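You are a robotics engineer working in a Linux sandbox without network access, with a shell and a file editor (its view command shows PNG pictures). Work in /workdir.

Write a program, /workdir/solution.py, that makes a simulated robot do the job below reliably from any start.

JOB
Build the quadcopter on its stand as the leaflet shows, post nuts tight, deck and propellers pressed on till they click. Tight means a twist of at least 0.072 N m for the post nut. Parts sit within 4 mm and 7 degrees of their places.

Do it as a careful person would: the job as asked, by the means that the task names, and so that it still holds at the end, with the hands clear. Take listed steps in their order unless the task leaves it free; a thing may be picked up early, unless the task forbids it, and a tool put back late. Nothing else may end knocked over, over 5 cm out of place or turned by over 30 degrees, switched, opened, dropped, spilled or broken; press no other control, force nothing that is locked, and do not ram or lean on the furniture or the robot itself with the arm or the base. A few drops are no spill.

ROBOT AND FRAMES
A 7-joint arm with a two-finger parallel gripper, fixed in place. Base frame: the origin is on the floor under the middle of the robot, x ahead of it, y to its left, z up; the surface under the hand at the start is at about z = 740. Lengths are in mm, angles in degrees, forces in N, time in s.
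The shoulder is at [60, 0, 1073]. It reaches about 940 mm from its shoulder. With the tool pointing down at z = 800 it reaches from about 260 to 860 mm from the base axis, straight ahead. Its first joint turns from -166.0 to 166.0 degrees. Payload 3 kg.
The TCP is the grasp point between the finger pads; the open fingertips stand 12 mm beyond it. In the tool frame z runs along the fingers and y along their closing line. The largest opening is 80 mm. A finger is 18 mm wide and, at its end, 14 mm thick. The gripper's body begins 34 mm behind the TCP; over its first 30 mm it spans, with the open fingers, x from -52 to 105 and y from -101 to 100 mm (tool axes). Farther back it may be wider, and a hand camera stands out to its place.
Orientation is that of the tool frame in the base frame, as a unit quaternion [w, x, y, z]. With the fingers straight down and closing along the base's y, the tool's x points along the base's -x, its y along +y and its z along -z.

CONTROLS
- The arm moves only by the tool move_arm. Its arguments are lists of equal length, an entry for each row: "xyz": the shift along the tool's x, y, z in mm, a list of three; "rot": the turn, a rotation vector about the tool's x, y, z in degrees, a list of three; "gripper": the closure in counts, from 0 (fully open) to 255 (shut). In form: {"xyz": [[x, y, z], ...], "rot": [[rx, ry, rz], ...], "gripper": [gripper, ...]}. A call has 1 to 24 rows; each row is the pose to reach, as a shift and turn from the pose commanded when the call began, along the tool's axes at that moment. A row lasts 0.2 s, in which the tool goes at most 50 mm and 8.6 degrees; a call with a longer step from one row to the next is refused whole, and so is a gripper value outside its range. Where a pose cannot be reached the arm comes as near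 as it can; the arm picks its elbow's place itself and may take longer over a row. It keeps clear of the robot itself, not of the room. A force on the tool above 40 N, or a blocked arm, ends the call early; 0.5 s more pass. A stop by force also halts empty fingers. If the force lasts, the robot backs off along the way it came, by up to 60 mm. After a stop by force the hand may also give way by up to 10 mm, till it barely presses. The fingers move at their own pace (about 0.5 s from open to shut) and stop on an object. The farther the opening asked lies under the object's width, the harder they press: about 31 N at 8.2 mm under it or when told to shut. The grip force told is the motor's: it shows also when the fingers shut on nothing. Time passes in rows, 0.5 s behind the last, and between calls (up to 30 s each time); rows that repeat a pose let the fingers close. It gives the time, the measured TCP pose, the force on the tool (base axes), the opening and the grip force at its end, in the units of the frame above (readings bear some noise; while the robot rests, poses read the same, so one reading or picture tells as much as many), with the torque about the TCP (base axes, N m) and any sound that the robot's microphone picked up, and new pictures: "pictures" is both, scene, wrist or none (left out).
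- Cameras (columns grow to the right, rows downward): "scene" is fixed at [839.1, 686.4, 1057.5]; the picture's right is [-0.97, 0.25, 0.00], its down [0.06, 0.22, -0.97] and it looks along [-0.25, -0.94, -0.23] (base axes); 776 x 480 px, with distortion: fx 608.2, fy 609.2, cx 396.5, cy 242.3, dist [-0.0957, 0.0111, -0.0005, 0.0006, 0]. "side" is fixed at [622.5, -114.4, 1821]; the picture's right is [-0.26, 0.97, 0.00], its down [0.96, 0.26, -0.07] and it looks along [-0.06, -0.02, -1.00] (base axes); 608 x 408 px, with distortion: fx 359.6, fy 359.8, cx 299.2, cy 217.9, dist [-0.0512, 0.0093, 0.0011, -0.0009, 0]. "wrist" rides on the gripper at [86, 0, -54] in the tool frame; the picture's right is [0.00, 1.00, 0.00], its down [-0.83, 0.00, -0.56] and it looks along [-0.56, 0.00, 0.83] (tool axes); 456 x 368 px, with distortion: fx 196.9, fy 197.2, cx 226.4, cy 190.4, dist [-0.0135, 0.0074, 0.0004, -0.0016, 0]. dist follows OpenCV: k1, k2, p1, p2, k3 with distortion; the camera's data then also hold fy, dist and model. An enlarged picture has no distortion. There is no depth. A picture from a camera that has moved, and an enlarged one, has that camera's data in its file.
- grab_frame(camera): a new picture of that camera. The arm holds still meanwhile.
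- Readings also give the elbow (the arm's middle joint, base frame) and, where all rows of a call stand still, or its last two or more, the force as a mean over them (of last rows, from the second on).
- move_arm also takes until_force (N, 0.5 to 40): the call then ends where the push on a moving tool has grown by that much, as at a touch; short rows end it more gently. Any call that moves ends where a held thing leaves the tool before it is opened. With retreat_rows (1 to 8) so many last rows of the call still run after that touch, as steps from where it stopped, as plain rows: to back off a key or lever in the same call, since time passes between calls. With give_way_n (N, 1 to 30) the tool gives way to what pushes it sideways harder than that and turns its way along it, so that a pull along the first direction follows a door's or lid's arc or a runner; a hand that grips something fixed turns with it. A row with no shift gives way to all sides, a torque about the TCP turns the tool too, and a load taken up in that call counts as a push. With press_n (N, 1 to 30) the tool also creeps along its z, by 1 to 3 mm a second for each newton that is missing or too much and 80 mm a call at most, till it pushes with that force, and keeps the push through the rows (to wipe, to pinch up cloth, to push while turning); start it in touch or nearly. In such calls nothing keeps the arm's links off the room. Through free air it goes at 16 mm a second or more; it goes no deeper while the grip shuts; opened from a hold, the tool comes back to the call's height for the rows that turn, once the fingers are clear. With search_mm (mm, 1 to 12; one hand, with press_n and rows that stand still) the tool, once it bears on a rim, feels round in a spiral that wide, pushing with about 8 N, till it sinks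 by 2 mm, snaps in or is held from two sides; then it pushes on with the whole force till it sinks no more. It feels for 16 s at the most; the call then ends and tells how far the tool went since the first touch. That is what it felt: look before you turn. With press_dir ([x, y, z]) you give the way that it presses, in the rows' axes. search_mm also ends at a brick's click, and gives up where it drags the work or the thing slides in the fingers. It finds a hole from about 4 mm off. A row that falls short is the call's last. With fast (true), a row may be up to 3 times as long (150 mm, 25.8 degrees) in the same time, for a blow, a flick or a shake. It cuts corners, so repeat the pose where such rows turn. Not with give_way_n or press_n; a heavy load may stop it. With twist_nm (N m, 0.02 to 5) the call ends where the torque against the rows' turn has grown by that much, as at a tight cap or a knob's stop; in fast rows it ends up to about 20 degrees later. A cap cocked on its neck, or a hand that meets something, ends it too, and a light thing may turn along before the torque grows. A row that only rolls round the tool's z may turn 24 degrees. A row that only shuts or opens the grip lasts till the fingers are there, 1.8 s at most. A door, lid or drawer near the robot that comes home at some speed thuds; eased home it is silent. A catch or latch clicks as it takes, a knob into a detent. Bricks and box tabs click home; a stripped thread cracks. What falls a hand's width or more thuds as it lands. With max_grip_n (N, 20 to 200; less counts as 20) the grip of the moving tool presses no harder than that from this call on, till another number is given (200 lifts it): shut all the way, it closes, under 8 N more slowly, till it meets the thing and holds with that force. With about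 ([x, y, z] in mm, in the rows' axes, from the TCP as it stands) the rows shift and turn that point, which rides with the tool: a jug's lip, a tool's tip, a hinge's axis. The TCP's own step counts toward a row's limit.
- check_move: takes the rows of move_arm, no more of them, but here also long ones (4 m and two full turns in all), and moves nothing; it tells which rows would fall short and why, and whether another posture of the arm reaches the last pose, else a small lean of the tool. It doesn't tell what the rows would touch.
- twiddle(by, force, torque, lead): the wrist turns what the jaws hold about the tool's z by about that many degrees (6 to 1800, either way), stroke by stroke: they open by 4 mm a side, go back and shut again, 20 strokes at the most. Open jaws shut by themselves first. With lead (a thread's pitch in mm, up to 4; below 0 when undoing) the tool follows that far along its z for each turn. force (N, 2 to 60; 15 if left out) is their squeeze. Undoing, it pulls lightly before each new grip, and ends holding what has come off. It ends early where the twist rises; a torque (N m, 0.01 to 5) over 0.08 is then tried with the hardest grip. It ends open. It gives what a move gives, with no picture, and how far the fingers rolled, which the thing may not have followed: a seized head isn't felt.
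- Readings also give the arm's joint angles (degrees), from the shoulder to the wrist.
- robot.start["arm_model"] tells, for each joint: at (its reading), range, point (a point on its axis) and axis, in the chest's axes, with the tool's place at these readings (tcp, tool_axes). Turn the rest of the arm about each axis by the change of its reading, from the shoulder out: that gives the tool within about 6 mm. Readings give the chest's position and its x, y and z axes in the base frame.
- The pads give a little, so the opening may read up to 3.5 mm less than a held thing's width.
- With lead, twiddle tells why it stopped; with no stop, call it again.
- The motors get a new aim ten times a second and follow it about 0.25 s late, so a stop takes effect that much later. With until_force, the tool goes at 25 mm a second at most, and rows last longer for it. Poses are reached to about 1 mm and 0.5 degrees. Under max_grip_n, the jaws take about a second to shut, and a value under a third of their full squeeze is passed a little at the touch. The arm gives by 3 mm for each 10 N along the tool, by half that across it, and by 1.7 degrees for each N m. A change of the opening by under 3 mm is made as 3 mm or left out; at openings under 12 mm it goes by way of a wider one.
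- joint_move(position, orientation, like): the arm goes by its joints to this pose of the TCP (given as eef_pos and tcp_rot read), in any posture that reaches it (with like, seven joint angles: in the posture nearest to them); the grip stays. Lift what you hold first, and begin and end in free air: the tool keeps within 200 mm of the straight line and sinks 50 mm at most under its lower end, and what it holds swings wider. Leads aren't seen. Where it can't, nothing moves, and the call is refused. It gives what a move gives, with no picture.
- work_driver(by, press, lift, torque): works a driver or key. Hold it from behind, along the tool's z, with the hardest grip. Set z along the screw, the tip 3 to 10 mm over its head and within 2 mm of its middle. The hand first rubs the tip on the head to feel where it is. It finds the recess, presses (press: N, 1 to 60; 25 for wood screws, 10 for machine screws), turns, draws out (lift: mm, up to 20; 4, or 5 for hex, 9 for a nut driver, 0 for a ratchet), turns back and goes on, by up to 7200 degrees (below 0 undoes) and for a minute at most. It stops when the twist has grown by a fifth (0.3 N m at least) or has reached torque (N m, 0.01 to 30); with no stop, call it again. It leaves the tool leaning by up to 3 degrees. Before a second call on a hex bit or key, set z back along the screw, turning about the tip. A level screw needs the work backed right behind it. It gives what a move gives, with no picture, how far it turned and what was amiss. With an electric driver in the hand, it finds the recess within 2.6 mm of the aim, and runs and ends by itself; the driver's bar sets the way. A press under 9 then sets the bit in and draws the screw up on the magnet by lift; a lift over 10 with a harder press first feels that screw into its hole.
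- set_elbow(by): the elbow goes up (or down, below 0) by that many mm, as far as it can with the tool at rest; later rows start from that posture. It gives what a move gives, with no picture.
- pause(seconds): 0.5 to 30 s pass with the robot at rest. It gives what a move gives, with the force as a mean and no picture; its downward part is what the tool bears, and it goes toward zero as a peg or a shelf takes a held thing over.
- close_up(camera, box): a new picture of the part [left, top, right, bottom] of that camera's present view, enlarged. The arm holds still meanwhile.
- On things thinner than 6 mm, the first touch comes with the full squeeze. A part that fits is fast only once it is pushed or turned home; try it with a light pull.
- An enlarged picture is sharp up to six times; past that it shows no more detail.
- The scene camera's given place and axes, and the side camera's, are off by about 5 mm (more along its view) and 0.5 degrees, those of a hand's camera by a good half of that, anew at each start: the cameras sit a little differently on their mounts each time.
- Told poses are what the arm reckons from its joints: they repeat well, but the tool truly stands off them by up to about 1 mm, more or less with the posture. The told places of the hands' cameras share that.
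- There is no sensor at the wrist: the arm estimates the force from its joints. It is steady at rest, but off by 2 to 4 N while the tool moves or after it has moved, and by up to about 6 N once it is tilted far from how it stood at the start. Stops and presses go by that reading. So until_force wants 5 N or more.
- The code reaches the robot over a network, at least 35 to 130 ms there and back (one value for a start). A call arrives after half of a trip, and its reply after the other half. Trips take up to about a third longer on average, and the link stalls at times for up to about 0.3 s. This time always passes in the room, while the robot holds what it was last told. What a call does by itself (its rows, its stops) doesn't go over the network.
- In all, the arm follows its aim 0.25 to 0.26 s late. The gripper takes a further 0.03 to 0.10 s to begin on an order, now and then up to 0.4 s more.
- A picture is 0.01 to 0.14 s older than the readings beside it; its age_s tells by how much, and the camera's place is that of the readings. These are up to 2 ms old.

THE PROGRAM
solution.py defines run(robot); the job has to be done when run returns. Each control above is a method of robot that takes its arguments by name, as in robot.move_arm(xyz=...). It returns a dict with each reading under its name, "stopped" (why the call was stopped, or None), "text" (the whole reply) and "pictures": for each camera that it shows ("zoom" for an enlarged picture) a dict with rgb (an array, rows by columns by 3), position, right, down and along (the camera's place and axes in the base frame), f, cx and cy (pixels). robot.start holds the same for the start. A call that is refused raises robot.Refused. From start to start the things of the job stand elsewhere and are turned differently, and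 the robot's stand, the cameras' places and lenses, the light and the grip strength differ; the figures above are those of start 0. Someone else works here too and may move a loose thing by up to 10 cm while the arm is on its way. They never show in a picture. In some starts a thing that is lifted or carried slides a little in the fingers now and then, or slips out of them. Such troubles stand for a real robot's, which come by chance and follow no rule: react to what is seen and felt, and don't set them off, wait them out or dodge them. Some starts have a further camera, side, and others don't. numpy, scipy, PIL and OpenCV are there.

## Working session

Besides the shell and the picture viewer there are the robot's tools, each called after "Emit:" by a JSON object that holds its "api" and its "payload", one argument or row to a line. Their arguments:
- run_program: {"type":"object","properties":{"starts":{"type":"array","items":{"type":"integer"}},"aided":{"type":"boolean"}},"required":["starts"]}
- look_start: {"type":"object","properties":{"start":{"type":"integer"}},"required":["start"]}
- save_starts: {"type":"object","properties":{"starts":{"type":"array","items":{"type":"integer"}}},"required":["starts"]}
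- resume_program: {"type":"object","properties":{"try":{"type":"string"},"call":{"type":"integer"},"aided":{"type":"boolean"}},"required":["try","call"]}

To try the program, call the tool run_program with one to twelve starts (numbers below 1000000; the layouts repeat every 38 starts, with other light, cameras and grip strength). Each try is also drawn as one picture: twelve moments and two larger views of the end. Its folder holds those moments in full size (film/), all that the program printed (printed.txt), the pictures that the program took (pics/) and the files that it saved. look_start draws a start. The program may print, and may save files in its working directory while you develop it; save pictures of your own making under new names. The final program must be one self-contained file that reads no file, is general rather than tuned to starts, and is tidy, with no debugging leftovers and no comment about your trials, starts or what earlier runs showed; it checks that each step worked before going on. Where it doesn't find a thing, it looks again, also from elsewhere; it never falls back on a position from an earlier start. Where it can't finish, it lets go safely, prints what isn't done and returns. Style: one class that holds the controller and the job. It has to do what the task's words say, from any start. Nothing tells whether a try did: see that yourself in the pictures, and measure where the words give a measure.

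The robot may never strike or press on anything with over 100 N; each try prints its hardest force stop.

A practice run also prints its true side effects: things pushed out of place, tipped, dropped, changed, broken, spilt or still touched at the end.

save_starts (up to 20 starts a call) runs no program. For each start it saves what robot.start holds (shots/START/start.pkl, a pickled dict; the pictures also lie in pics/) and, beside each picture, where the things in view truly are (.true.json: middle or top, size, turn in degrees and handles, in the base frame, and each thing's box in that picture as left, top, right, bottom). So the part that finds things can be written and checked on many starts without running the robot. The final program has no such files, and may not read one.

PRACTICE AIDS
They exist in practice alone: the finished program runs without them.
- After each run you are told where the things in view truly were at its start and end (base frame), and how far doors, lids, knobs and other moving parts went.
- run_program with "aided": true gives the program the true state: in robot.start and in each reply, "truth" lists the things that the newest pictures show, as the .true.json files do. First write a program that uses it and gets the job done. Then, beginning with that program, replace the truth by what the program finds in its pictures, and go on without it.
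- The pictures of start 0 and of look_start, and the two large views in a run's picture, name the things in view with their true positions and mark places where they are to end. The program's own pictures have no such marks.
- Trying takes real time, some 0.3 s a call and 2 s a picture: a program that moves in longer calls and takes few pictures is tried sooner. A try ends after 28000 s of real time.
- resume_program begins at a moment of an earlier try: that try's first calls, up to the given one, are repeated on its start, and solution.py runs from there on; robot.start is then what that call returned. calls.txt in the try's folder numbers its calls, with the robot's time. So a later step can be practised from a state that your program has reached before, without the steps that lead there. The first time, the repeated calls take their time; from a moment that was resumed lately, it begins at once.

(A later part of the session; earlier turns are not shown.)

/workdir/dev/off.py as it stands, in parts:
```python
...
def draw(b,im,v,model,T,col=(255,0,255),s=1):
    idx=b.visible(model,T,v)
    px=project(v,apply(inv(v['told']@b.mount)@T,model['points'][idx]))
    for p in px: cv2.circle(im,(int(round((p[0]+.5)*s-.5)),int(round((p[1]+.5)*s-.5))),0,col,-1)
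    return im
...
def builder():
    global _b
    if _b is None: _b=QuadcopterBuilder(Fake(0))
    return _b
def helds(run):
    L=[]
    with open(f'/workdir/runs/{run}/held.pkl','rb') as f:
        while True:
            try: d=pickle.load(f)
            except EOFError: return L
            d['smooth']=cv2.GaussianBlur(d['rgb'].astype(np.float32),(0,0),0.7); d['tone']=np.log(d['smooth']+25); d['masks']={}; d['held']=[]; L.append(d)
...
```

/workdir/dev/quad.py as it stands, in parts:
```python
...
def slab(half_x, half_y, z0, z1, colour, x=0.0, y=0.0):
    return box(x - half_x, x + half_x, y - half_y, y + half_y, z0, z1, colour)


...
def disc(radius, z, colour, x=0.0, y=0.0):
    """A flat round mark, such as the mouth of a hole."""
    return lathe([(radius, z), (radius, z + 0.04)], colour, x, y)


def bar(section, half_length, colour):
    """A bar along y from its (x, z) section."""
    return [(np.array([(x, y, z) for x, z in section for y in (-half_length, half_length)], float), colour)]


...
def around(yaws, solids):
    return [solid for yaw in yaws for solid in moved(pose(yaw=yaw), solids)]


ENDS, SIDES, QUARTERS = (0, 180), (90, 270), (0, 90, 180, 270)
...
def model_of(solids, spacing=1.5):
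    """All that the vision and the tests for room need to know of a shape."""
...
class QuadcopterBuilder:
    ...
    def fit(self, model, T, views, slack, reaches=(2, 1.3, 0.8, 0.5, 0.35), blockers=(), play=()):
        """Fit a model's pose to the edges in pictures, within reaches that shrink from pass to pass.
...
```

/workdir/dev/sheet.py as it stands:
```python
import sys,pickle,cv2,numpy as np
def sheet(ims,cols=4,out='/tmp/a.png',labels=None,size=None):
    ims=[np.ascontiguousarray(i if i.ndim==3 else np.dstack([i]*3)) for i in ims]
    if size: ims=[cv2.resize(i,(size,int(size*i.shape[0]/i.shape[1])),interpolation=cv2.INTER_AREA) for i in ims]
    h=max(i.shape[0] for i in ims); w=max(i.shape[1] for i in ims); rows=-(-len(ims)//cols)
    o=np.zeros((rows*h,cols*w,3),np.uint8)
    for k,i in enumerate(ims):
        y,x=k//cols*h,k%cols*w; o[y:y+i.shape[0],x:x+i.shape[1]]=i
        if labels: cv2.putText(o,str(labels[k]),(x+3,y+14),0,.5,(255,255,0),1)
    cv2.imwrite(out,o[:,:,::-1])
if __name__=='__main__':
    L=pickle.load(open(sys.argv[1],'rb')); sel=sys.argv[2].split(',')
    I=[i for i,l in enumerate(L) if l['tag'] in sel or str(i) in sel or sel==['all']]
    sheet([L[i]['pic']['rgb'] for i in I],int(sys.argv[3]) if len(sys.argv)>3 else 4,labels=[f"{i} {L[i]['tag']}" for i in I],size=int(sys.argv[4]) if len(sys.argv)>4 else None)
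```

View /tmp/a.png

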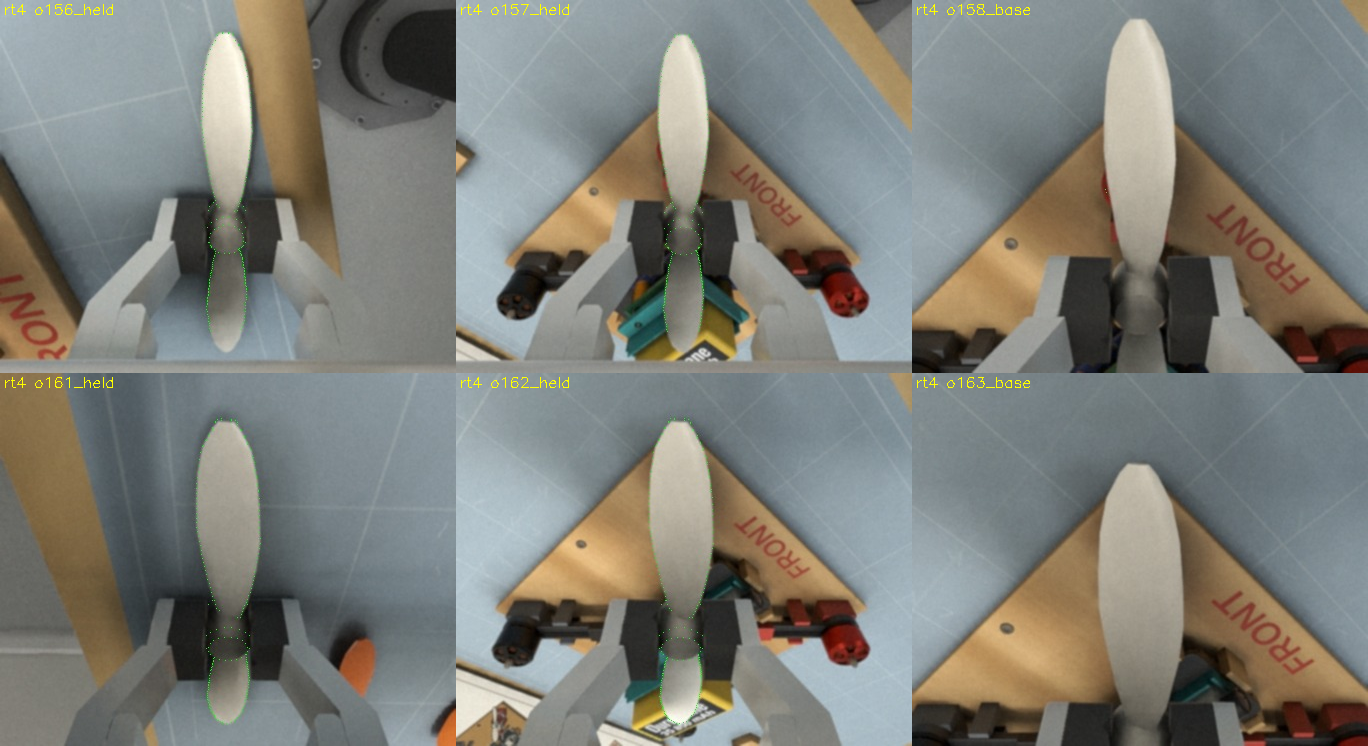

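```bash
cd /workdir; grep -l "left the tool" runs/*/log.txt runs/*/printed.txt 2>/dev/null; grep -B6 -A6 "left the tool" runs/*/log.txt | cut -c1-220 | head -70; ls runs | cut -c1-3 | uniq -c
```

```text
runs/011_start2/log.txt
runs/011_start4/log.txt
runs/011_start2/printed.txt
runs/011_start2/log.txt-[91 t104]    key: joints allow a turn about the tool's z of [180.0, -220.0]
runs/011_start2/log.txt-[91 t104]   descend left 0.83 err [ 0.1  -0.58 -0.83 -0.16  0.01 -0.13] F [-0.5  0.2  1. ]
runs/011_start2/log.txt-[92 t105]    key: mean force [-0.41, 0.15, 0.98]
runs/011_start2/log.txt-[92 t105]    key: joints allow a turn about the tool's z of [180.0, -220.0]
runs/011_start2/log.txt-[93 t105]     drift [-0.22  0.79 -0.06  0.09  0.01  0.11]
runs/011_start2/log.txt-[93 t105]   held red arm w 12.6 d [-0.01 -0.02 -0.19] dp [ 0.06 -0.15  0.  ] fits 1 shown 0.68 o011 TRUE [-0.6 -0.3  3.1] tilt 0
runs/011_start2/log.txt:[94 t106]    stopped: stopped in row 2: the held thing left the tool; the commanded pose is now the measured one F [ 0.3  0.7 -0.8]
runs/011_start2/log.txt-[94 t106]    key: joints allow a turn about the tool's z of [180.0, -220.0]
runs/011_start2/log.txt:[94 t106]    key: stopped in row 2 the held thing left the tool; the commanded pose is now the measured one
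runs/011_start2/log.txt:[94 t106] SETBACK a move was stopped: stopped in row 2: the held thing left the tool; the commanded pose is now the measured one
runs/011_start2/log.txt-[94 t106] Traceback (most recent call last):
runs/011_start2/log.txt-  File "solution.py", line 34, in run
runs/011_start2/log.txt-    arms[yaw]=step(kind,[(plate,pose(yaw=yaw)@pose(58.15,0,3))])
runs/011_start2/log.txt-              ~~~~^^^^^^^^^^^^^^^^^^^^^^^^^^^^^^^^^^^^^^^^^^^^^^
runs/011_start2/log.txt-  File "solution.py", line 10, in step
runs/011_start2/log.txt-    base,off=b.fetch(kind,seats)
--
runs/011_start2/log.txt-    ~~~~~~~~~~~~~^^^^^^^^^
runs/011_start2/log.txt-  File "/workdir/dev/quad.py", line 1062, in grasp
runs/011_start2/log.txt-    self.glide(raised(self.tool, HOVER), 15.0)
runs/011_start2/log.txt-    ~~~~~~~~~~^^^^^^^^^^^^^^^^^^^^^^^^^^^^^^^^
runs/011_start2/log.txt-  File "/workdir/dev/quad.py", line 536, in glide
runs/011_start2/log.txt-    raise Setback("a move was stopped: " + reply["stopped"])
runs/011_start2/log.txt:quad.Setback: a move was stopped: stopped in row 2: the held thing left the tool; the commanded pose is now the measured one
runs/011_start2/log.txt-
--
runs/011_start4/log.txt-[378 t419]    key: joints allow a turn about the tool's z of [190.0, -230.0]
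runs/011_start4/log.txt-[379 t420]    key: joints allow a turn about the tool's z of [190.0, -230.0]
runs/011_start4/log.txt-[380 t421]    key: joints allow a turn about the tool's z of [190.0, -230.0]
runs/011_start4/log.txt-[381 t422]    key: joints allow a turn about the tool's z of [190.0, -230.0]
runs/011_start4/log.txt-[382 t423]    key: joints allow a turn about the tool's z of [190.0, -240.0]
runs/011_start4/log.txt-[382 t423]   descend left -0.42 err [-0.37  0.15  0.42 -0.18 -0.14  0.01] F [-0.5 -1.7  0.7]
runs/011_start4/log.txt:[383 t424]    stopped: stopped in row 3: the held thing left the tool; the commanded pose is now the measured one F [-0.7  0.5  1.1]
runs/011_start4/log.txt-[383 t424]    key: mean force [-1.21, -0.31, 8.38]
runs/011_start4/log.txt-[383 t424]    key: joints allow a turn about the tool's z of [190.0, -230.0]
runs/011_start4/log.txt:[383 t424]    key: stopped in row 3 the held thing left the tool; the commanded pose is now the measured one
runs/011_start4/log.txt-[384 t426]    key: mean force [-0.79, 0.75, 1.04]
runs/011_start4/log.txt-[384 t426]    key: joints allow a turn about the tool's z of [190.0, -230.0]
runs/011_start4/log.txt-[384 t426] SETBACK the fingers did not get the lying nut
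runs/011_start4/log.txt-[385 t428]    key: joints allow a turn about the tool's z of [140.0, -190.0]
runs/011_start4/log.txt-[391 t434]     drift [ 0.29 -0.29 -0.13  0.03 -0.02  0.05]
runs/011_start4/log.txt-[391 t434] locate lying nut [-50.15 124.07   0.79] yaw 156.1 tilt 25.2 moved 3.6 fits 16 shown 0.85 o067
      1 002
      1 003
      1 004
      1 005
      1 006
      2 007
     12 008
      2 009
      4 010
      4 011
      1 012
     10 013
     12 014
      4 015
```

```bash
cd /workdir; for s in 4 5 8 11; do echo == $s; grep "  held" runs/015_start$s/log.txt | grep -v "fits 1 " | cut -c1-170 | head -24; done
```

```text
== 4
[113 t148]   held red arm w 12.9 d [-0.   -0.01 -0.02] dp [0.03 0.09 0.02] fits 43 shown 0.75 o010 TRUE [-1.4  0.1  0.1] tilt 0
[117 t152]   held red arm w 12.9 d [ 0.   -0.03 -0.05] dp [-0.    0.09 -0.01] fits 43 shown 0.70 o012 TRUE [-1.   0.2 -0.8] tilt 0
[145 t193]   held red arm w 12.9 d [-0.01 -0.3  -0.2 ] dp [ 0.37 -0.19  0.04] fits 43 shown 0.71 o016 TRUE [ 0.7  0.2 -0.3] tilt 0
[186 t251]   held black arm w 12.9 d [-0.04 -1.11  0.03] dp [-1.1   0.02  1.28] fits 43 shown 0.79 o024 TRUE [ 0.5  1.7 -0.9] tilt 0
[190 t254]   held black arm w 12.9 d [-0.03 -0.12 -0.  ] dp [0.05 0.   0.02] fits 43 shown 0.71 o026 TRUE [ 0.5  1.2 -1.3] tilt 1
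[280 t366]   held black arm w 12.7 d [ 0.23  5.52 -0.39] dp [ 0.62 -0.    1.44] fits 43 shown 0.91 o038 TRUE [ 1.9  0.9 -1.7] tilt 0
[287 t376]   held black arm w 12.7 d [-0.19 -4.14  0.4 ] dp [-1.74  0.13  0.7 ] fits 43 shown 0.87 o039 TRUE [ 1.4  0.6 -2.9] tilt 6
[291 t380]   held black arm w 12.7 d [ 0.25  2.73 -0.48] dp [-0.65 -0.32  1.35] fits 43 shown 0.83 o041 TRUE [ 2.1  0.  -4.8] tilt 1
[361 t472]   held lying nut w 13.1 d [ 0.03 -2.95 -0.03] dp [0.53 0.16 0.48] fits 43 shown 0.92 o053 TRUE [ 0.9 -1.4  0.2] tilt 90
[369 t486]   held nut w 13.1 d [-0.05 -0.02  0.05] dp [ 0.24 -0.15  0.28] fits 43 shown 0.68 o054 TRUE [-0.2 -0.5 -0.9] tilt 16
[468 t746]   held lying nut w 12.9 d [-0.06  0.09  0.02] dp [-0.32 -0.17 -0.33] fits 43 shown 0.74 o067 TRUE [ 0.9  0.5 -3.1] tilt 90
[551 t982]   held lying nut w 27.9 d [-0.  0.  0.] dp [0. 0. 0.] fits 43 shown 0.29 o081 TRUE [ 2.3  1.5 -0.5] tilt 92
[610 t1058]   held lying nut w 12.9 d [ 0.05  0.13 -0.04] dp [-0.46  0.01 -0.59] fits 43 shown 0.73 o087 TRUE [ 0.6  0.5 -2.7] tilt 90
[651 t1107]   held nut w 13.1 d [-0.01 -0.72 -0.  ] dp [ 1.34  0.02 -1.16] fits 43 shown 0.83 o093 TRUE [-1.6 -0.3 -0.2] tilt 0
[849 t1617]   held autopilot w 52.8 d [ 0.1   0.16 -0.82] dp [-0.5  -0.07 -0.04] fits 43 shown 0.48 o126 TRUE [ 1.3  1.8 -1.9] tilt 2
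[853 t1628]   held autopilot w 52.8 d [ 0.07 -0.04 -0.55] dp [-0.2   0.17 -0.03] fits 43 shown 0.45 o127 TRUE [ 1.5 -0.4 -2. ] tilt 3
[857 t1631]   held autopilot w 52.8 d [ 0.08 -0.04 -0.34] dp [-0.01 -0.03 -0.02] fits 43 shown 0.52 o129 TRUE [ 1.9 -0.8 -1.9] tilt 3
[888 t1666]   held deck w 32.7 d [ 0.04 -0.11  0.05] dp [-0.21 -0.01  0.06] fits 43 shown 0.63 o134 TRUE [-0.8 -0.1 -0.4] tilt 0
[893 t1673]   held deck w 32.7 d [ 0.01 -0.29 -0.12] dp [ 0.05  0.01 -0.03] fits 43 shown 0.54 o135 TRUE [-1.1  0.4 -0.8] tilt 0
[897 t1677]   held deck w 32.7 d [-0.05 -0.15  0.03] dp [ 0.08  0.01 -0.01] fits 43 shown 0.52 o137 TRUE [-0.7  0.7 -0.7] tilt 0
[945 t1737]   held battery w 25.6 d [-0.01  0.01  0.06] dp [ 0.06 -0.04 -0.01] fits 43 shown 0.68 o146 TRUE [-0.6  0.3 -1.2] tilt 1
== 5
[124 t153]   held red arm w 12.9 d [-0.01 -0.09  0.01] dp [-0.17  0.17  0.  ] fits 43 shown 0.72 o014 TRUE [ 0.8 -1.1 -0.5] tilt 1
[169 t199]   held red arm w 12.9 d [-0.02  0.05  0.29] dp [-0.55 -0.03 -0.02] fits 43 shown 0.72 o024 TRUE [-1.4  0.1  0.3] tilt 0
[177 t207]   held red arm w 12.9 d [-0.02  0.04 -0.3 ] dp [-0.07  0.16  0.05] fits 43 shown 0.73 o027 TRUE [-1.7 -0.5  0.7] tilt 0
[242 t278]   held black arm w 12.9 d [ 0.   -0.04  0.11] dp [ 0.01 -0.    0.01] fits 43 shown 0.74 o039 TRUE [-0.   0.6 -0.9] tilt 0
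[287 t327]   held black arm w 12.9 d [-0.01 -0.04 -0.09] dp [0.05 0.03 0.04] fits 43 shown 0.74 o049 TRUE [-0.6 -0.3 -1.1] tilt 1
[410 t465]   held lying nut w 12.9 d [-0.02 -5.41  0.01] dp [-0.63 -0.06 -0.09] fits 43 shown 0.80 o071 TRUE [ 0.7 -0.2  0.3] tilt 90
[416 t476]   held nut w 12.9 d [-0.06  0.01  0.05] dp [ 0.02 -0.12  0.06] fits 43 shown 0.75 o072 TRUE [-0.9 -0.8 -0.4] tilt 18
[480 t688]   held lying nut w 12.9 d [-0.01  0.91 -0.  ] dp [ 0.87 -0.02 -0.72] fits 43 shown 0.82 o081 TRUE [ 0.3  0.1 -0.8] tilt 90
[593 t954]   held lying nut w 12.9 d [ 0.02 -0.9  -0.05] dp [ 0.85 -0.1  -1.59] fits 43 shown 0.85 o098 TRUE [-1.9  0.4  0.1] tilt 90
[621 t985]   held lying nut w 12.9 d [0.01 0.11 0.01] dp [-0.4   0.06 -0.5 ] fits 43 shown 0.72 o101 TRUE [-0.  -0.2 -2.2] tilt 90
[719 t1236]   held lying nut w 12.9 d [-0.04 -2.07  0.02] dp [ 0.98 -0.01 -0.61] fits 43 shown 0.87 o114 TRUE [-0.6 -0.1  0.2] tilt 90
[870 t1555]   held deck w 32.5 d [-0.   -0.72  0.25] dp [-0.82 -0.13  0.68] fits 43 shown 0.66 o140 TRUE [-0.3 -1.3 -0.5] tilt 0
[874 t1564]   held deck w 32.5 d [-0.01 -0.07  0.04] dp [ 0.19  0.03 -0.08] fits 43 shown 0.64 o141 TRUE [-0.8  0.9 -1. ] tilt 1
[878 t1568]   held deck w 32.5 d [ 0.02 -0.07 -0.03] dp [ 0.03  0.01 -0.01] fits 43 shown 0.62 o143 TRUE [-0.2 -0.  -0.9] tilt 1
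[921 t1614]   held battery w 25.5 d [-0.04  1.05  0.1 ] dp [-0.12  0.    0.23] fits 43 shown 0.90 o151 TRUE [ 0.3  0.6 -1.1] tilt 0
[925 t1619]   held battery w 25.5 d [0.01 0.16 0.48] dp [ 0.06 -0.19  0.03] fits 43 shown 0.64 o152 TRUE [-0.3  0.3 -1. ] tilt 1
[1074 t1805]   held white propeller w 12.6 d [-0.01 -0.08  0.14] dp [0.48 0.24 0.03] fits 43 shown 0.45 o173 TRUE [-1.3  0.  -0.9] tilt 1
[1081 t1812]   held white propeller w 12.6 d [-0. -0.  0.] dp [0. 0. 0.] fits 43 shown 0.28 o175 TRUE [-1.7  0.1 -1.2] tilt 0
[1085 t1816]   held white propeller w 12.6 d [-0. -0.  0.] dp [0. 0. 0.] fits 43 shown 0.32 o176 TRUE [-1.   0.2 -0.4] tilt 0
[1089 t1820]   held white propeller w 12.6 d [-0. -0.  0.] dp [0. 0. 0.] fits 43 shown 0.23 o177 TRUE [-1.1 -0.1 -0.9] tilt 0
== 8
[121 t148]   held red arm w 12.9 d [ 0.01 -0.1   0.43] dp [ 0.94 -0.17  0.08] fits 43 shown 0.74 o013 TRUE [ 0.1 -0.  -0.7] tilt 0
[131 t160]   held red arm w 12.9 d [ 0.02 -0.02 -0.19] dp [-0.03  0.2   0.02] fits 43 shown 0.71 o016 TRUE [-1.1 -0.4 -0.6] tilt 0
[290 t342]   held power board w 52.9 d [-0.13 -0.07  0.8 ] dp [ 0.11 -0.15  0.03] fits 43 shown 0.68 o049 TRUE [-0.1 -0.4 -0.8] tilt 1
[296 t350]   held power board w 52.9 d [-0.06  0.02 -0.04] dp [-0.06 -0.07  0.03] fits 43 shown 0.74 o050 TRUE [-1.   0.8 -1. ] tilt 1
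[300 t354]   held power board w 52.9 d [-0.04 -0.08  0.01] dp [-0.01  0.03  0.02] fits 43 shown 0.71 o052 TRUE [-0.9  0.3 -0.9] tilt 1
[835 t1530]   held deck w 32.6 d [ 0.04 -0.12 -0.03] dp [ 0.77 -0.15  0.16] fits 43 shown 0.67 o128 TRUE [ 0.7  0.2 -0.4] tilt 0
[840 t1540]   held deck w 32.6 d [ 0.04 -0.18 -0.06] dp [-0.06  0.01  0.07] fits 43 shown 0.62 o129 TRUE [-0.7  0.1 -0.8] tilt 0
[844 t1543]   held deck w 32.6 d [-0.   -0.17  0.04] dp [0.   0.   0.09] fits 43 shown 0.66 o131 TRUE [-1.2  0.2 -1. ] tilt 0
[882 t1588]   held battery w 25.5 d [-0.    0.76 -0.24] dp [0.48 0.06 0.23] fits 43 shown 0.72 o136 TRUE [-1.   0.3 -1. ] tilt 1
== 11
[490 t728]   held lying nut w 12.2 d [-0.15  0.42  0.19] dp [ 0.19 -0.21 -1.75] fits 43 shown 0.89 o074 TRUE [-0.6  0.3 -1.6] tilt 90
[867 t1584]   held deck w 32.5 d [-0.07 -0.06 -0.17] dp [-0.03 -0.09 -0.02] fits 43 shown 0.61 o131 TRUE [-0.   0.4 -1.3] tilt 0
[871 t1590]   held deck w 32.5 d [-0.08  0.09 -0.01] dp [ 0.09 -0.01 -0.04] fits 43 shown 0.58 o132 TRUE [ 0.5  0.7 -1. ] tilt 0
[875 t1595]   held deck w 32.5 d [-0.08 -0.05 -0.  ] dp [0.08 0.02 0.  ] fits 43 shown 0.65 o134 TRUE [-0.   0.3 -1.4] tilt 0
[921 t1645]   held battery w 25.5 d [ 0.02  0.06 -0.22] dp [-0.08  0.17  0.02] fits 43 shown 0.66 o143 TRUE [ 0.6 -0.2 -1. ] tilt 0
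[925 t1648]   held battery w 25.5 d [-0.01  0.77 -0.2 ] dp [ 0.85  0.01 -0.06] fits 43 shown 0.83 o145 TRUE [ 0.1  0.6 -1.4] tilt 1
[1051 t1790]   held white propeller w 13.3 d [-0.1   0.08 -0.43] dp [ 1.36 -0.17 -1.14] fits 43 shown 0.92 o167 TRUE [-0.7  0.5 -0.8] tilt 0
```

```bash
cd /workdir; grep -n "deck" runs/015_start8/log.txt | cut -c1-170; cat dev/dims.py; sed -n 1,87p dev/fitdev.py | head -60; ls runs/015_start8/pics | tail -5; ls runs/015_start8/pics | wc -l
```

```text
907:[815 t1506] == INSTALL deck
914:[822 t1515] locate deck [-100.36  370.72   -0.85] yaw 156.0 tilt 0.2 moved 2.3 fits 11 shown 0.79 o127
915:[822 t1515] grasp deck grip [ 0.  -0.  16.5] yaw 180 lean 0 w 33.6 o 43.6
930:[835 t1530]   held deck w 32.6 d [ 0.04 -0.12 -0.03] dp [ 0.77 -0.15  0.16] fits 43 shown 0.67 o128 TRUE [ 0.7  0.2 -0.4] tilt 0
936:[840 t1540]   held deck w 32.6 d [ 0.04 -0.18 -0.06] dp [-0.06  0.01  0.07] fits 43 shown 0.62 o129 TRUE [-0.7  0.1 -0.8] tilt 0
941:[844 t1543]   held deck w 32.6 d [-0.   -0.17  0.04] dp [0.   0.   0.09] fits 43 shown 0.66 o131 TRUE [-1.2  0.2 -1. ] tilt 0
959:[855 t1556] inspect deck [-0.67 -0.83  1.77 -0.22  0.44  0.14] shown 0.77 o133 TRUE [-0.5  1.4 -1.1] tilt 0
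994:[883 t1588]   base deck [-0.17  0.12  0.06 -0.   -0.   -0.11] shown 0.78 o137
999:[887 t1591]   base deck [ 0.08  0.11 -0.11 -0.    0.    0.02] shown 0.69 o139
1003:[890 t1593]   base deck [-0.09  0.19  0.01 -0.   -0.    0.03] shown 0.70 o140
1007:[893 t1596]   base deck [ 0.11 -0.08 -0.09 -0.    0.   -0.02] shown 0.71 o141
1011:[896 t1598]   base deck [-0.11 -0.12  0.04 -0.   -0.   -0.01] shown 0.73 o142
1015:[899 t1600]   base deck [ 0.14 -0.06 -0.03 -0.    0.    0.02] shown 0.71 o143
import sys; sys.path.insert(0,'/workdir/dev')
from fitdev import *
DIAGONALS=(45,135,225,315); CORNERS=[(1,1),(-1,1),(-1,-1),(1,-1)]
def guide(gap,half,z0,top,flare,rise,colour,th=3): return wall([(gap,z0),(gap+th,z0),(gap+th,top-rise),(gap,top-rise)],half,colour)+wall([(gap,top-rise),(gap+th,top-rise),(gap+th+flare,top),(gap+flare,top)],half,colour)
def stand(h,t,bx,by,bz,mr,mh,mz,gr,gg,gh,gz,eg,eh,ez,sx,sg,sh,fl,ri):
    s=slab(h,h,0,t,'wood')+slab(bx,by,t,bz,'wood')
    for yaw in DIAGONALS:
        c='red' if yaw in(45,315) else 'grey'
        s+=around([yaw],slab(mh,mh,t,mz,c,x=mr))
        s+=around([yaw],moved(pose(x=gr),around((90,270),guide(gg,gh,t,gz,fl,ri,c))))
    s+=around((0,180),guide(eg,eh,t,ez,fl,ri,'wood'))
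    for x in(-sx,sx): s+=moved(pose(x=x),around((90,270),guide(sg,sh,t,ez,fl,ri,'wood')))
    return s
def plate(hx,hy,t,pp,pr,pz,pt,pc,ip,ir,iz,gx,gh,gz,ch,px,pg,pz2,fl,ri,th,hl):
    s=rounded(hx,hy,0,t,5,'black',False)+slab(gh,gh,t,gz,'green',x=gx)+slab(ch,ch,gz,gz+.6,'black',x=gx)
    for a,b in CORNERS: s+=lathe([(pr,t),(pr,pz-pc),(pt,pz)],'steel',a*pp,b*pp)+lathe([(ir,t),(ir,iz-1),(ir-.6,iz)],'black',a*ip,b*ip)
    return s+moved(pose(x=px),around((0,90,180,270),guide(pg,hl,t,pz2,fl,ri,'teal',th)))
def arm(x0,hy,t,h1,r1,h2,r2,s0,s1,sy,sz,mx,pr,mr,mz,mt,sr,top):
    return box(x0,mx,-hy,hy,0,t,'black')+disc(r1,t,'hole',h1)+disc(r2,t,'hole',h2)+box(s0,s1,-sy,sy,0,sz,'red')+lathe([(pr,0),(pr,t)],'black',mx)+lathe([(mr,t+2),(mr,mz-1.5),(mt,mz)],'red',mx)+lathe([(sr,mz),(sr,top-1.5),(1,top)],'steel',mx)
def power(h,t,p,r1,r2,c,cz):
    s=slab(h,h,0,t,'blue')+slab(c,c,t,cz,'steel')
    for a,b in CORNERS: s+=disc(r1,t,'hole',a*p,b*p)+disc(r2,t,'brass',a*p,b*p)
    return s
def auto(h,t,p,r1,r2,gz,c,cx,cz,w0,w1,wy,wz,a0,a1,a2,ay,by):
    s=slab(h,h,0,t,'green')+slab(c,c,t,cz,'black',x=cx)+box(w0,w1,-wy,wy,t,wz,'white')+prism([(a0,0),(a1,ay),(a1,-ay)],t,t+.04,'white')+box(a2,a1,-by,by,t,t+.04,'white')
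    for a,b in CORNERS: s+=disc(r1,gz,'hole',a*p,b*p)+lathe([(r2,t),(r2,gz)],'black',a*p,b*p)
    return s
def deck(hx,hy,t,p,r,gx,gy,top,fl,ri,th,lx,ly):
    s=slab(hx,hy,0,t,'teal')+around((0,180),guide(gx,ly,t,top,fl,ri,'teal',th))+around((90,270),guide(gy,lx,t,top,fl,ri,'teal',th))
    for a,b in CORNERS: s+=disc(r,t,'hole',a*p,b*p)
    return s
def nut(r,h,c,sr,top,tc,tr,br): return lathe([(r-c,0),(r,c),(r,h-c),(r-c,h)],'brass')+lathe([(sr,h),(sr,top-tc),(tr,top)],'steel')+moved(pose(roll=180),disc(br,0,'hole'))
def cam(hx,hy,h,lr,lz,lx): return rounded(hx,hy,0,h,1.5,'white')+moved(pose(z=lz,pitch=90),lathe([(lr,hx),(lr,lx-1),(lr-1,lx)],'black'))
def bat(hx,hy,h,lx,ly): return rounded(hx,hy,0,h,2.5,'yellow')+slab(lx,ly,h,h+.04,'black')
def prop(r,h,rt,top): return lathe([(r,0),(r,h),(rt,top)],'white')
LA=pickle.load(open('/workdir/runs/004_start7/log.pkl','rb'))[:37]; LB=pickle.load(open('/workdir/runs/005_start7/log.pkl','rb')); LC=pickle.load(open('/workdir/runs/006_start7/log.pkl','rb'))
def views(tag,Ls=(LA,LB,LC)): return [mkview(l['pic']) for L in Ls for l in L if l['tag'].startswith(tag) and not l['last']['stopped']]
import sys; sys.path.insert(0,'/workdir/dev')
from geo import *
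import pickle
from sheet import sheet
def mkview(pic,tool=None):
    cam=np.eye(4); cam[:3,:3]=Rotation.from_matrix(np.array([pic['right'],pic['down'],pic['along']]).T).as_matrix(); cam[:3,3]=pic['position']
    return dict(rgb=pic['rgb'],tone=np.log(cv2.GaussianBlur(pic['rgb'].astype(np.float32),(0,0),.7)+25),told=cam,f=pic['f'],centre=np.array([pic['cx'],pic['cy']]))
def visible(model,T,view,mount):
    C=inv(view['told']@mount)@T; eye=inv(C)[:3,3]; P=model['points']
    f1,f2=(np.einsum('ij,ij->i',model[k],eye-P)>0 for k in('n1','n2'))
    sharp=np.einsum('ij,ij->i',model['n1'],model['n2'])<.87
    uv=project(view,apply(C,P)); h,w=view['rgb'].shape[:2]
    I=np.flatnonzero(((f1!=f2)|(f1&sharp))&(uv>4).all(1)&(uv<(w-5,h-5)).all(1))
    return I[~hidden(model,P[I],eye)]
def edges(view,P,A,reach):
    uv=project(view,P); t=project(view,P+.1*A)-uv; t/=np.linalg.norm(t,axis=1)[:,None]+1e-9; n=t[:,::-1]*(1,-1)
    s=np.arange(-np.ceil(reach)-2,np.ceil(reach)+2.1)
    prof=0
    for k in(-1.5,0,1.5):
        g=(uv[:,None]+k*t[:,None]+s[None,:,None]*n[:,None]).astype(np.float32)
        prof=prof+cv2.remap(view['tone'],g,None,cv2.INTER_LINEAR,borderMode=cv2.BORDER_REPLICATE)/3
    g=np.linalg.norm(prof[:,2:]-prof[:,:-2],axis=2); s=s[2:-2]
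    mid=g[:,1:-1]; peak=(mid>=g[:,:-2])&(mid>g[:,2:])
    k=(np.sqrt(mid)*peak*np.exp(-(s/reach)**2)).argmax(1); r=np.arange(len(k))
    a,b,c=g[r,k],g[r,k+1],g[r,k+2]
    off=s[k]+np.clip(.5*(a-c)/np.minimum(a-2*b+c,-1e-6),-.5,.5)
    return uv+off[:,None]*n,n,b*peak[r,k]
def fit(jobs,x,f,reaches=(3,2,1.2,.8,.5,.4,.4),prior=None,verbose=False):
    """jobs: (model,view,I); f(x)-> list of (P,A) in camera axes"""
    x=np.array(x,float); x0=x.copy()
    for reach in reaches:
        base=f(x); pert=[f(x+1e-3*e) for e in np.eye(len(x))]; J=[];R=[];W=[];S=[]
        for j,(m,v,I) in enumerate(jobs):
            P,A=base[j]
            if not len(P): continue
            sc=v['f']/np.median(P[:,2]); tgt,n,st=edges(v,P,A,max(2,reach*sc)); uv=project(v,P)
            R.append(((tgt-uv)*n).sum(1)/sc); J.append(np.array([((project(v,p[j][0])-uv)*n).sum(1)/1e-3/sc for p in pert]).T)
            W.append(m['weight'][I]*np.clip((st-.03)/.15,0,1)); S.append(np.full(len(P),max(.5/sc,reach/4)))
        J,R,W,S=map(np.concatenate,(J,R,W,S)); dx=np.zeros(len(x)); pr=np.full(len(x),1e-2) if prior is None else np.array(prior)
        for k in range(6):
            w=W/(1+((R-J@dx)/S/(2 if k<2 else 1))**2)**2
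            dx=np.linalg.solve(J.T@(J*w[:,None])+np.diag(pr),J.T@(w*R)-pr*(x-x0))
        x+=dx
    if verbose: print('inl',round(float((W*(abs(R-J@dx)<2*S)).sum()/W.sum()),2),'rms',round(float(np.sqrt((w*(R-J@dx)**2).sum()/w.sum())),3),'n',len(R))
    return x
def geom(m,I,C): return apply(C,m['points'][I]),m['along'][I]@C[:3,:3].T
def fitpose(m,T,views,mount,dof=(0,1,2,3,4,5),**kw):
    jobs=[(m,v,visible(m,T,v,mount)) for v in views]; E=np.eye(6)[list(dof)]
    x=fit(jobs,np.zeros(len(dof)),lambda x:[geom(m,I,inv(v['told']@mount)@T@nudge(x@E)) for m,v,I in jobs],**kw)
    return T@nudge(x@E)
def fitsolids(m,T,views,mount,sel,ctr,frame=np.eye(4),**kw):
    "affine (shift, stretch) fit of some solids; prints their new bounds"
    jobs=[(m,v,(lambda I:I[np.isin(m['owner'][I],sel)])(visible(m,T,v,mount))) for v in views]
    def M(x): 
        A=np.eye(4); A[:3,:3]+=np.diag(x[3:]/10); A[:3,3]=x[:3]-x[3:]/10*ctr; return frame@A@inv(frame)
    x=fit(jobs,np.zeros(6),lambda x:[geom(m,I,inv(v['told']@mount)@T@M(x)) for m,v,I in jobs],**kw)
    P=apply(inv(frame)@M(x),np.vstack([m['solids'][i][0] for i in sel])); return np.round(np.c_[P.min(0),P.max(0)].ravel(),2)
def overlay(m,T,v,mount,up=2,crop=True):
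    im=cv2.resize(v['rgb'],None,fx=up,fy=up,interpolation=cv2.INTER_CUBIC); I=visible(m,T,v,mount); P,A=geom(m,I,inv(v['told']@mount)@T)
    for p in (project(v,P)+.5)*up-.5: cv2.circle(im,tuple(np.round(p*8).astype(int)),6,(0,255,0),-1,cv2.LINE_AA,3)
988_zoom.png
993_zoom.json
993_zoom.png
994_zoom.json
994_zoom.png
538
```

```bash
cd /workdir; cat > /tmp/t.py <<'E'
from off import *
b=builder(); ims=[]
for r in ('015_start8','015_start5'):
    H=[h for h in helds(r) if h['kind']=='deck']
    h=H[0]; b.mount=h['mount']
    im=cv2.resize(h['rgb'],None,fx=1.5,fy=1.5,interpolation=cv2.INTER_CUBIC)
    ims.append(im.copy()); ims.append(draw(b,im,h,b.models['deck'],h['tool']@h['after'],(255,255,0),1.5))
sheet(ims,2)
E
dev/py /tmp/t.py
```

```text
(no output)
```

View /tmp/a.png

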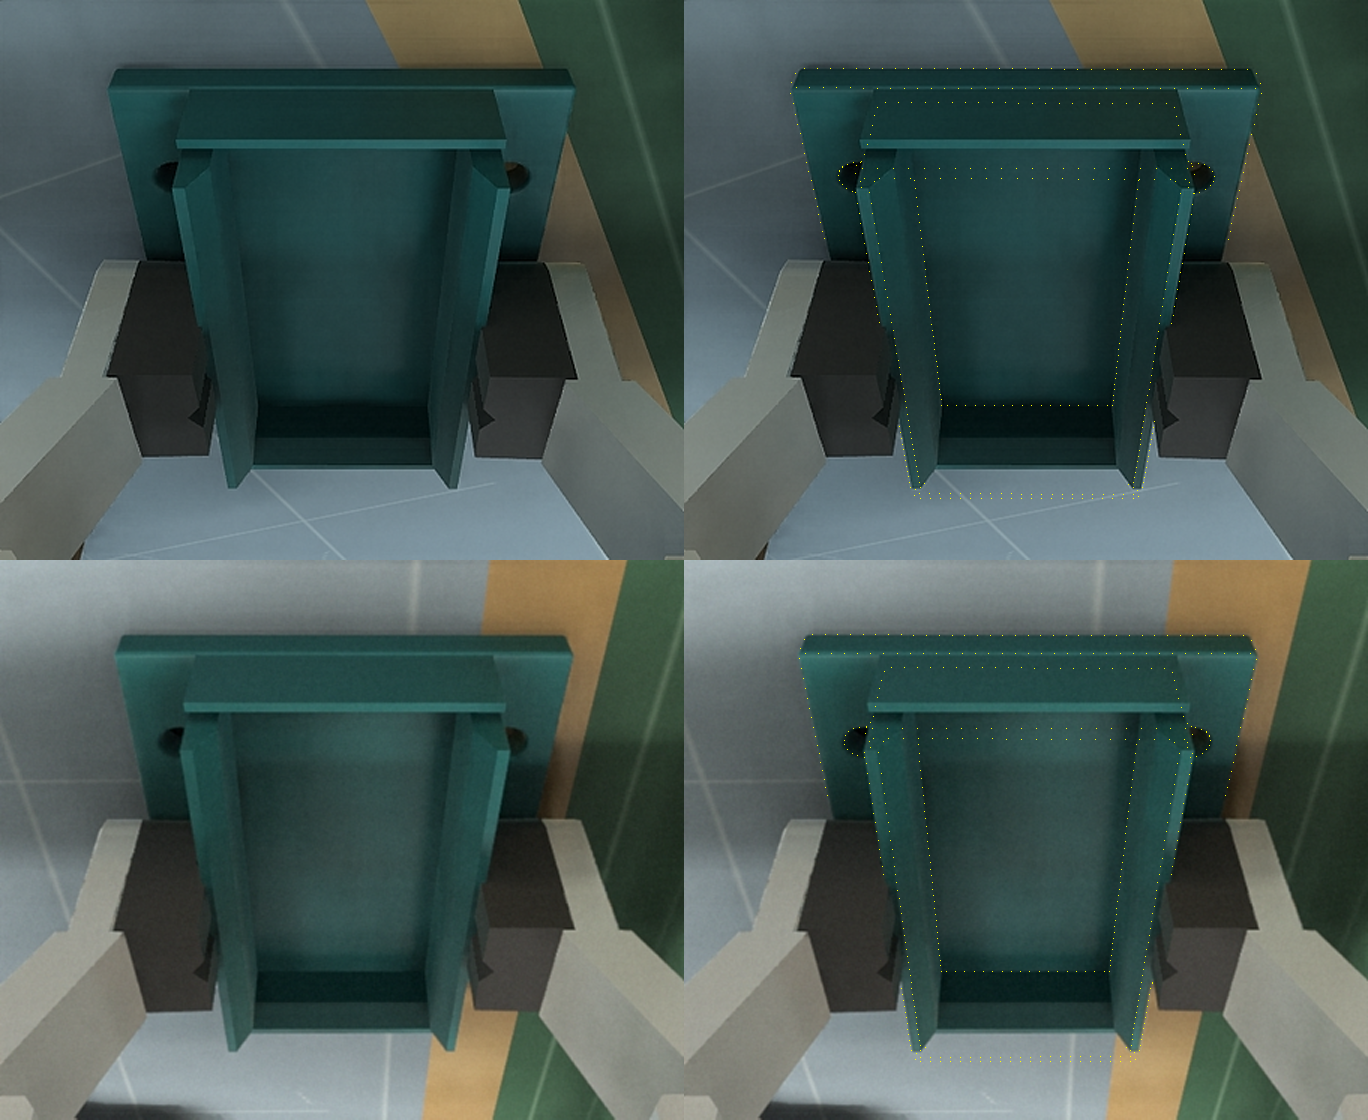

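```bash
cd /workdir; cat > /tmp/t.py <<'E'
from off import *
b=builder()
def wall(g,far,tw,knee,top,half): return bar([(g,3.5),(far,3.5),(far,top),(far-tw,top),(g,knee)],half,'teal')
def deck(p):
    return (slab(p['hx'],25.95,0,3.5,'teal')+around(QUARTERS,disc(2.6,3.5,None,20,20))
      +around(ENDS,wall(p['eg'],p['ef'],p['et'],p['ek'],p['ez'],p['eh']))+around(SIDES,wall(p['sg'],p['sf'],p['st'],p['sk'],p['sz'],p['sh'])))
p=dict(hx=33.8,eg=30.3,ef=33.4,et=1.3,ek=8,ez=11.6,eh=16.4,sg=13.5,sf=16.7,st=1.3,sk=10,sz=15.6,sh=30.3)
H=[h for r in (4,5,8,11) for h in helds(f'015_start{r}') if h['kind']=='deck']
H=H[0::3]+H[2::3]
def score(p,show=False):
    m=model_of(deck(p)); S=[]; ims=[]
    for h in H:
        b.mount=h['mount']; T,sh=b.fit(m,h['tool']@h['after'],[h],(1,1,1,1,1,1),(1,.6,.35,.2)); S.append(sh)
        if show: ims.append(draw(b,cv2.resize(h['rgb'],None,fx=1.5,fy=1.5,interpolation=cv2.INTER_CUBIC),h,m,T,(255,255,0),1.5))
    if show: sheet(ims[1:3],2); print(np.round(S,2))
    return np.mean(S)
best=score(p); print(best)
for step in (1,.5,.25):
    for k in p:
        for d in (step,-step):
            while True:
                q={**p,k:p[k]+d}
                try: s=score(q)
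                except Exception: s=0
                if s>best+.002: best,p=s,q
                else: break
    print(step,round(best,3),{k:round(v,2) for k,v in p.items()},flush=True)
score(p,True)
E
time dev/py /tmp/t.py
```

```text
0.8018092332657312
1 0.824 {'hx': 33.8, 'eg': 30.3, 'ef': 33.4, 'et': 1.3, 'ek': 8, 'ez': 11.6, 'eh': 17.4, 'sg': 13.5, 'sf': 16.7, 'st': 1.3, 'sk': 12, 'sz': 15.6, 'sh': 30.3}
0.5 0.881 {'hx': 33.8, 'eg': 30.3, 'ef': 33.4, 'et': 1.3, 'ek': 8.5, 'ez': 11.6, 'eh': 16.9, 'sg': 13.5, 'sf': 16.7, 'st': 1.3, 'sk': 12, 'sz': 16.1, 'sh': 30.8}
0.25 0.881 {'hx': 33.8, 'eg': 30.3, 'ef': 33.4, 'et': 1.3, 'ek': 8.5, 'ez': 11.6, 'eh': 16.9, 'sg': 13.5, 'sf': 16.7, 'st': 1.3, 'sk': 12, 'sz': 16.1, 'sh': 30.8}
[0.88 0.94 0.92 0.96 0.75 0.82 0.9  0.86]
real	0m8.794s
user	0m8.704s
sys	0m0.319s
```

View /tmp/a.png

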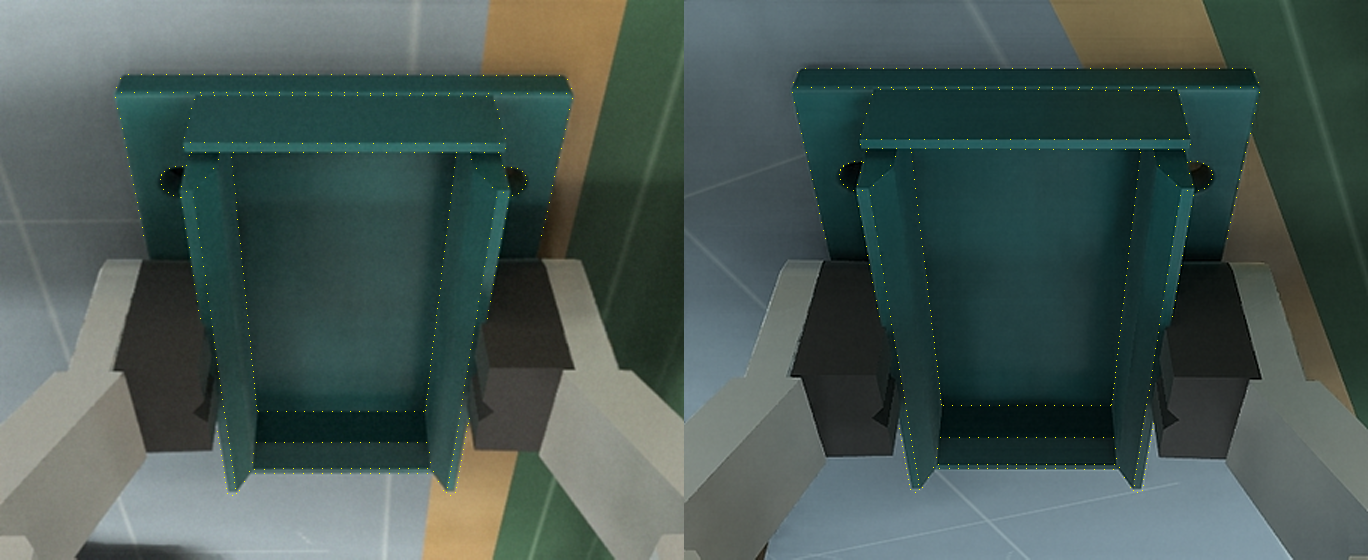

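```bash
cd /workdir; grep -h "key: heard" runs/*/log.txt | sed 's/.*key://' | sort | uniq -c; grep -h "key:" runs/015*/log.txt | sed 's/.*key: //' | cut -c1-22 | sed 's/[0-9]\+/N/g' | sort | uniq -c; grep -A14 "screw from" runs/015_start5/log.txt | head -22 | cut -c1-330; grep -B3 -A8 "press from" runs/015_start5/log.txt | head -14| cut -c1-250; grep -h -B4 -A3 "above 40\|over 40\|force on the tool was\|stops so far" runs/015*/log.txt | grep -v "key: joints\|key: mean" | cut -c1-230 | head -40
```

```text
      4  heard snap
     42 fingers rolled N.N
      4 heard snap
      1 out of reach, approach
     15 stopped in row N the 
     40 stopped in row N the f
   1895 stops so far N, the ha
     42 strokes N
[451 t520]   screw from [ 1.43 -0.82  5.08  0.12 -0.04 -0.11]
[451 t520] SAVE screw6 cpu 20
[451 t520]    TEXT fingers rolled: 1110.0 | strokes: 7 z 788.7 F [-0.3, -1.4, -1.3]
[452 t579]    key: fingers rolled 1110.0
[452 t579]    key: strokes 7
[452 t579]    TEXT fingers rolled: 1022.0 | strokes: 9 z 787.5 F [-0.3, -1.4, -1.1]
[453 t659]    stopped: the twist at the wrist rose to the torque asked for F [-0.3 -1.4 -1.1]
[453 t659]    key: fingers rolled 1022.0
[453 t659]    key: strokes 9
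[453 t659]   screwed [   2.34   -0.2     2.88    0.04   -0.11 -134.78]
[457 t663]     drift [-0.31 -0.26 -0.07 -0.02  0.07  0.14]
[460 t666]     drift [ 0.24  1.23  0.19  0.13 -0.05 -0.17]
[460 t666] inspect nut [ 1.08 -1.03  0.4  -0.04 -0.25 -0.  ] shown 0.89 o079 TRUE [ 0.7 -0.7 -1. ] tilt 0
[460 t666] SAVE 7 cpu 20
[460 t666] == INSTALL nut
--
[566 t786]   screw from [ 1.54 -0.51  5.1  -0.02  0.09  0.21]
[566 t786] SAVE screw7 cpu 22
[566 t786]    TEXT stops so far: 1, the hardest at 40 N | fingers rolled: 1110.0 | strokes: 7 z 789.4 F [1.4, -1.2, -0.6]
[567 t846]    key: stops so far 1, the hardest at 40 N
[567 t846]    key: fingers rolled 1110.0
[567 t846]    key: strokes 7
[893 t1580]    key: stops so far 2, the hardest at 40 N
[893 t1580]    key: stopped in row 6 the force on the tool changed by as much as was asked; the commanded pose now lies on the row's line, as far along as the tool got
[893 t1580]   descend left 4.63 err [-0.25  0.13 -4.63 -0.21 -0.03 -0.02] F [-2.  -1.7  1.7]
[893 t1580]   press from [-0.33 -0.19  3.63 -0.21  0.03  0.02]
[893 t1580] SAVE press12 cpu 30
[894 t1583]    key: heard snap
[894 t1583]    key: stops so far 2, the hardest at 40 N
[895 t1584]    key: stops so far 2, the hardest at 40 N
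[895 t1584]   pressed [-0.07 -0.46  2.03 -0.1   0.49 -0.1 ] [-3.2 -1.5  7.1]
[896 t1585]    key: stops so far 2, the hardest at 40 N
[897 t1586]    key: stops so far 2, the hardest at 40 N
[899 t1588]    key: stops so far 2, the hardest at 40 N
[203 t236]     drift [ 0.34 -0.5   0.33 -0.07  0.03  0.04]
[206 t239] locate lying nut [-31.53 118.56  -1.22] yaw -28.8 tilt 0.1 moved 0.6 fits 4 shown 0.89 o029
[206 t239] DRAG lying nut [-31.53 118.56  -1.22] yaw -28.8 tilt 0.1
[213 t251]    stopped: stopped in row 17: the force on the tool passed its limit at 40 N (the readings are from after the stop); the commanded pose is now the measured one F [0.5 1.5 0.1]
[213 t251]    key: stops so far 1, the hardest at 40 N
[213 t251]    key: stopped in row 17 the force on the tool passed its limit at 40 N (the readings are from after the stop); the commanded pose is now the measured one
[214 t253]    key: stops so far 1, the hardest at 40 N
[215 t254]    key: stops so far 1, the hardest at 40 N
[216 t256]    key: stops so far 1, the hardest at 40 N
[216 t256]   dragged to [-12.49 129.58  -1.21] yaw -28.8 tilt 0.1
[217 t258]    key: stops so far 1, the hardest at 40 N
[219 t260]    key: stops so far 1, the hardest at 40 N
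[219 t260]     drift [-0.06  0.26 -0.19 -0.04  0.02 -0.03]
[220 t262]    key: stops so far 1, the hardest at 40 N
[222 t264]    key: stops so far 1, the hardest at 40 N
[222 t264] locate black arm [ 104.52 -201.23    0.59] yaw 172.2 tilt 0.1 moved 1.2 fits 3 shown 0.90 o030
[222 t264] grasp black arm grip [-0.   0.  13.2] yaw -0 lean 0 w 14.2 o 24.2
[223 t265]    key: stops so far 1, the hardest at 40 N
[224 t267]    key: stops so far 1, the hardest at 40 N
[226 t268]    key: stops so far 1, the hardest at 40 N
[226 t268]     drift [-0.04  0.13  0.27 -0.06  0.02 -0.  ]
[227 t269]    key: stops so far 1, the hardest at 40 N
[228 t270]    key: stops so far 1, the hardest at 40 N
[229 t271]    key: stops so far 1, the hardest at 40 N
[230 t271]    key: stops so far 1, the hardest at 40 N
[231 t274]    key: stops so far 1, the hardest at 40 N
[231 t274]   descend left -0.34 err [ 0.13  0.34  0.34 -0.23  0.02 -0.2 ] F [-1.4  0.8 -0.2]
[232 t276]    key: stops so far 1, the hardest at 40 N
[234 t277]    key: stops so far 1, the hardest at 40 N
[234 t277]     drift [-0.27  0.25  0.21 -0.04  0.01  0.05]
[234 t277]   held black arm w 12.7 d [ 0.01 -0.06  0.36] dp [ 0.21 -0.17  0.1 ] fits 1 shown 0.79 o031 TRUE [ 0.8 -0.1 -1.2] tilt 0
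[235 t279]    key: stops so far 1, the hardest at 40 N
[236 t281]    key: stops so far 1, the hardest at 40 N
[238 t282]    key: stops so far 1, the hardest at 40 N
[238 t282]     drift [-0.02  0.44  0.16 -0.1   0.    0.06]
[238 t282]   held black arm w 12.7 d [-0.01 -0.12 -0.12] dp [-0.2  -0.    0.04] fits 1 shown 0.82 o032 TRUE [-0.1  0.2 -0.4] tilt 1
[239 t282]   base plate [ 0.49 -0.22  0.05 -0.01  0.02  0.06] shown 0.95 o033
[240 t285]    key: stops so far 1, the hardest at 40 N
[242 t286]    key: stops so far 1, the hardest at 40 N
[242 t286]     drift [ 0.45  0.42  0.31 -0.07  0.05  0.08]
```

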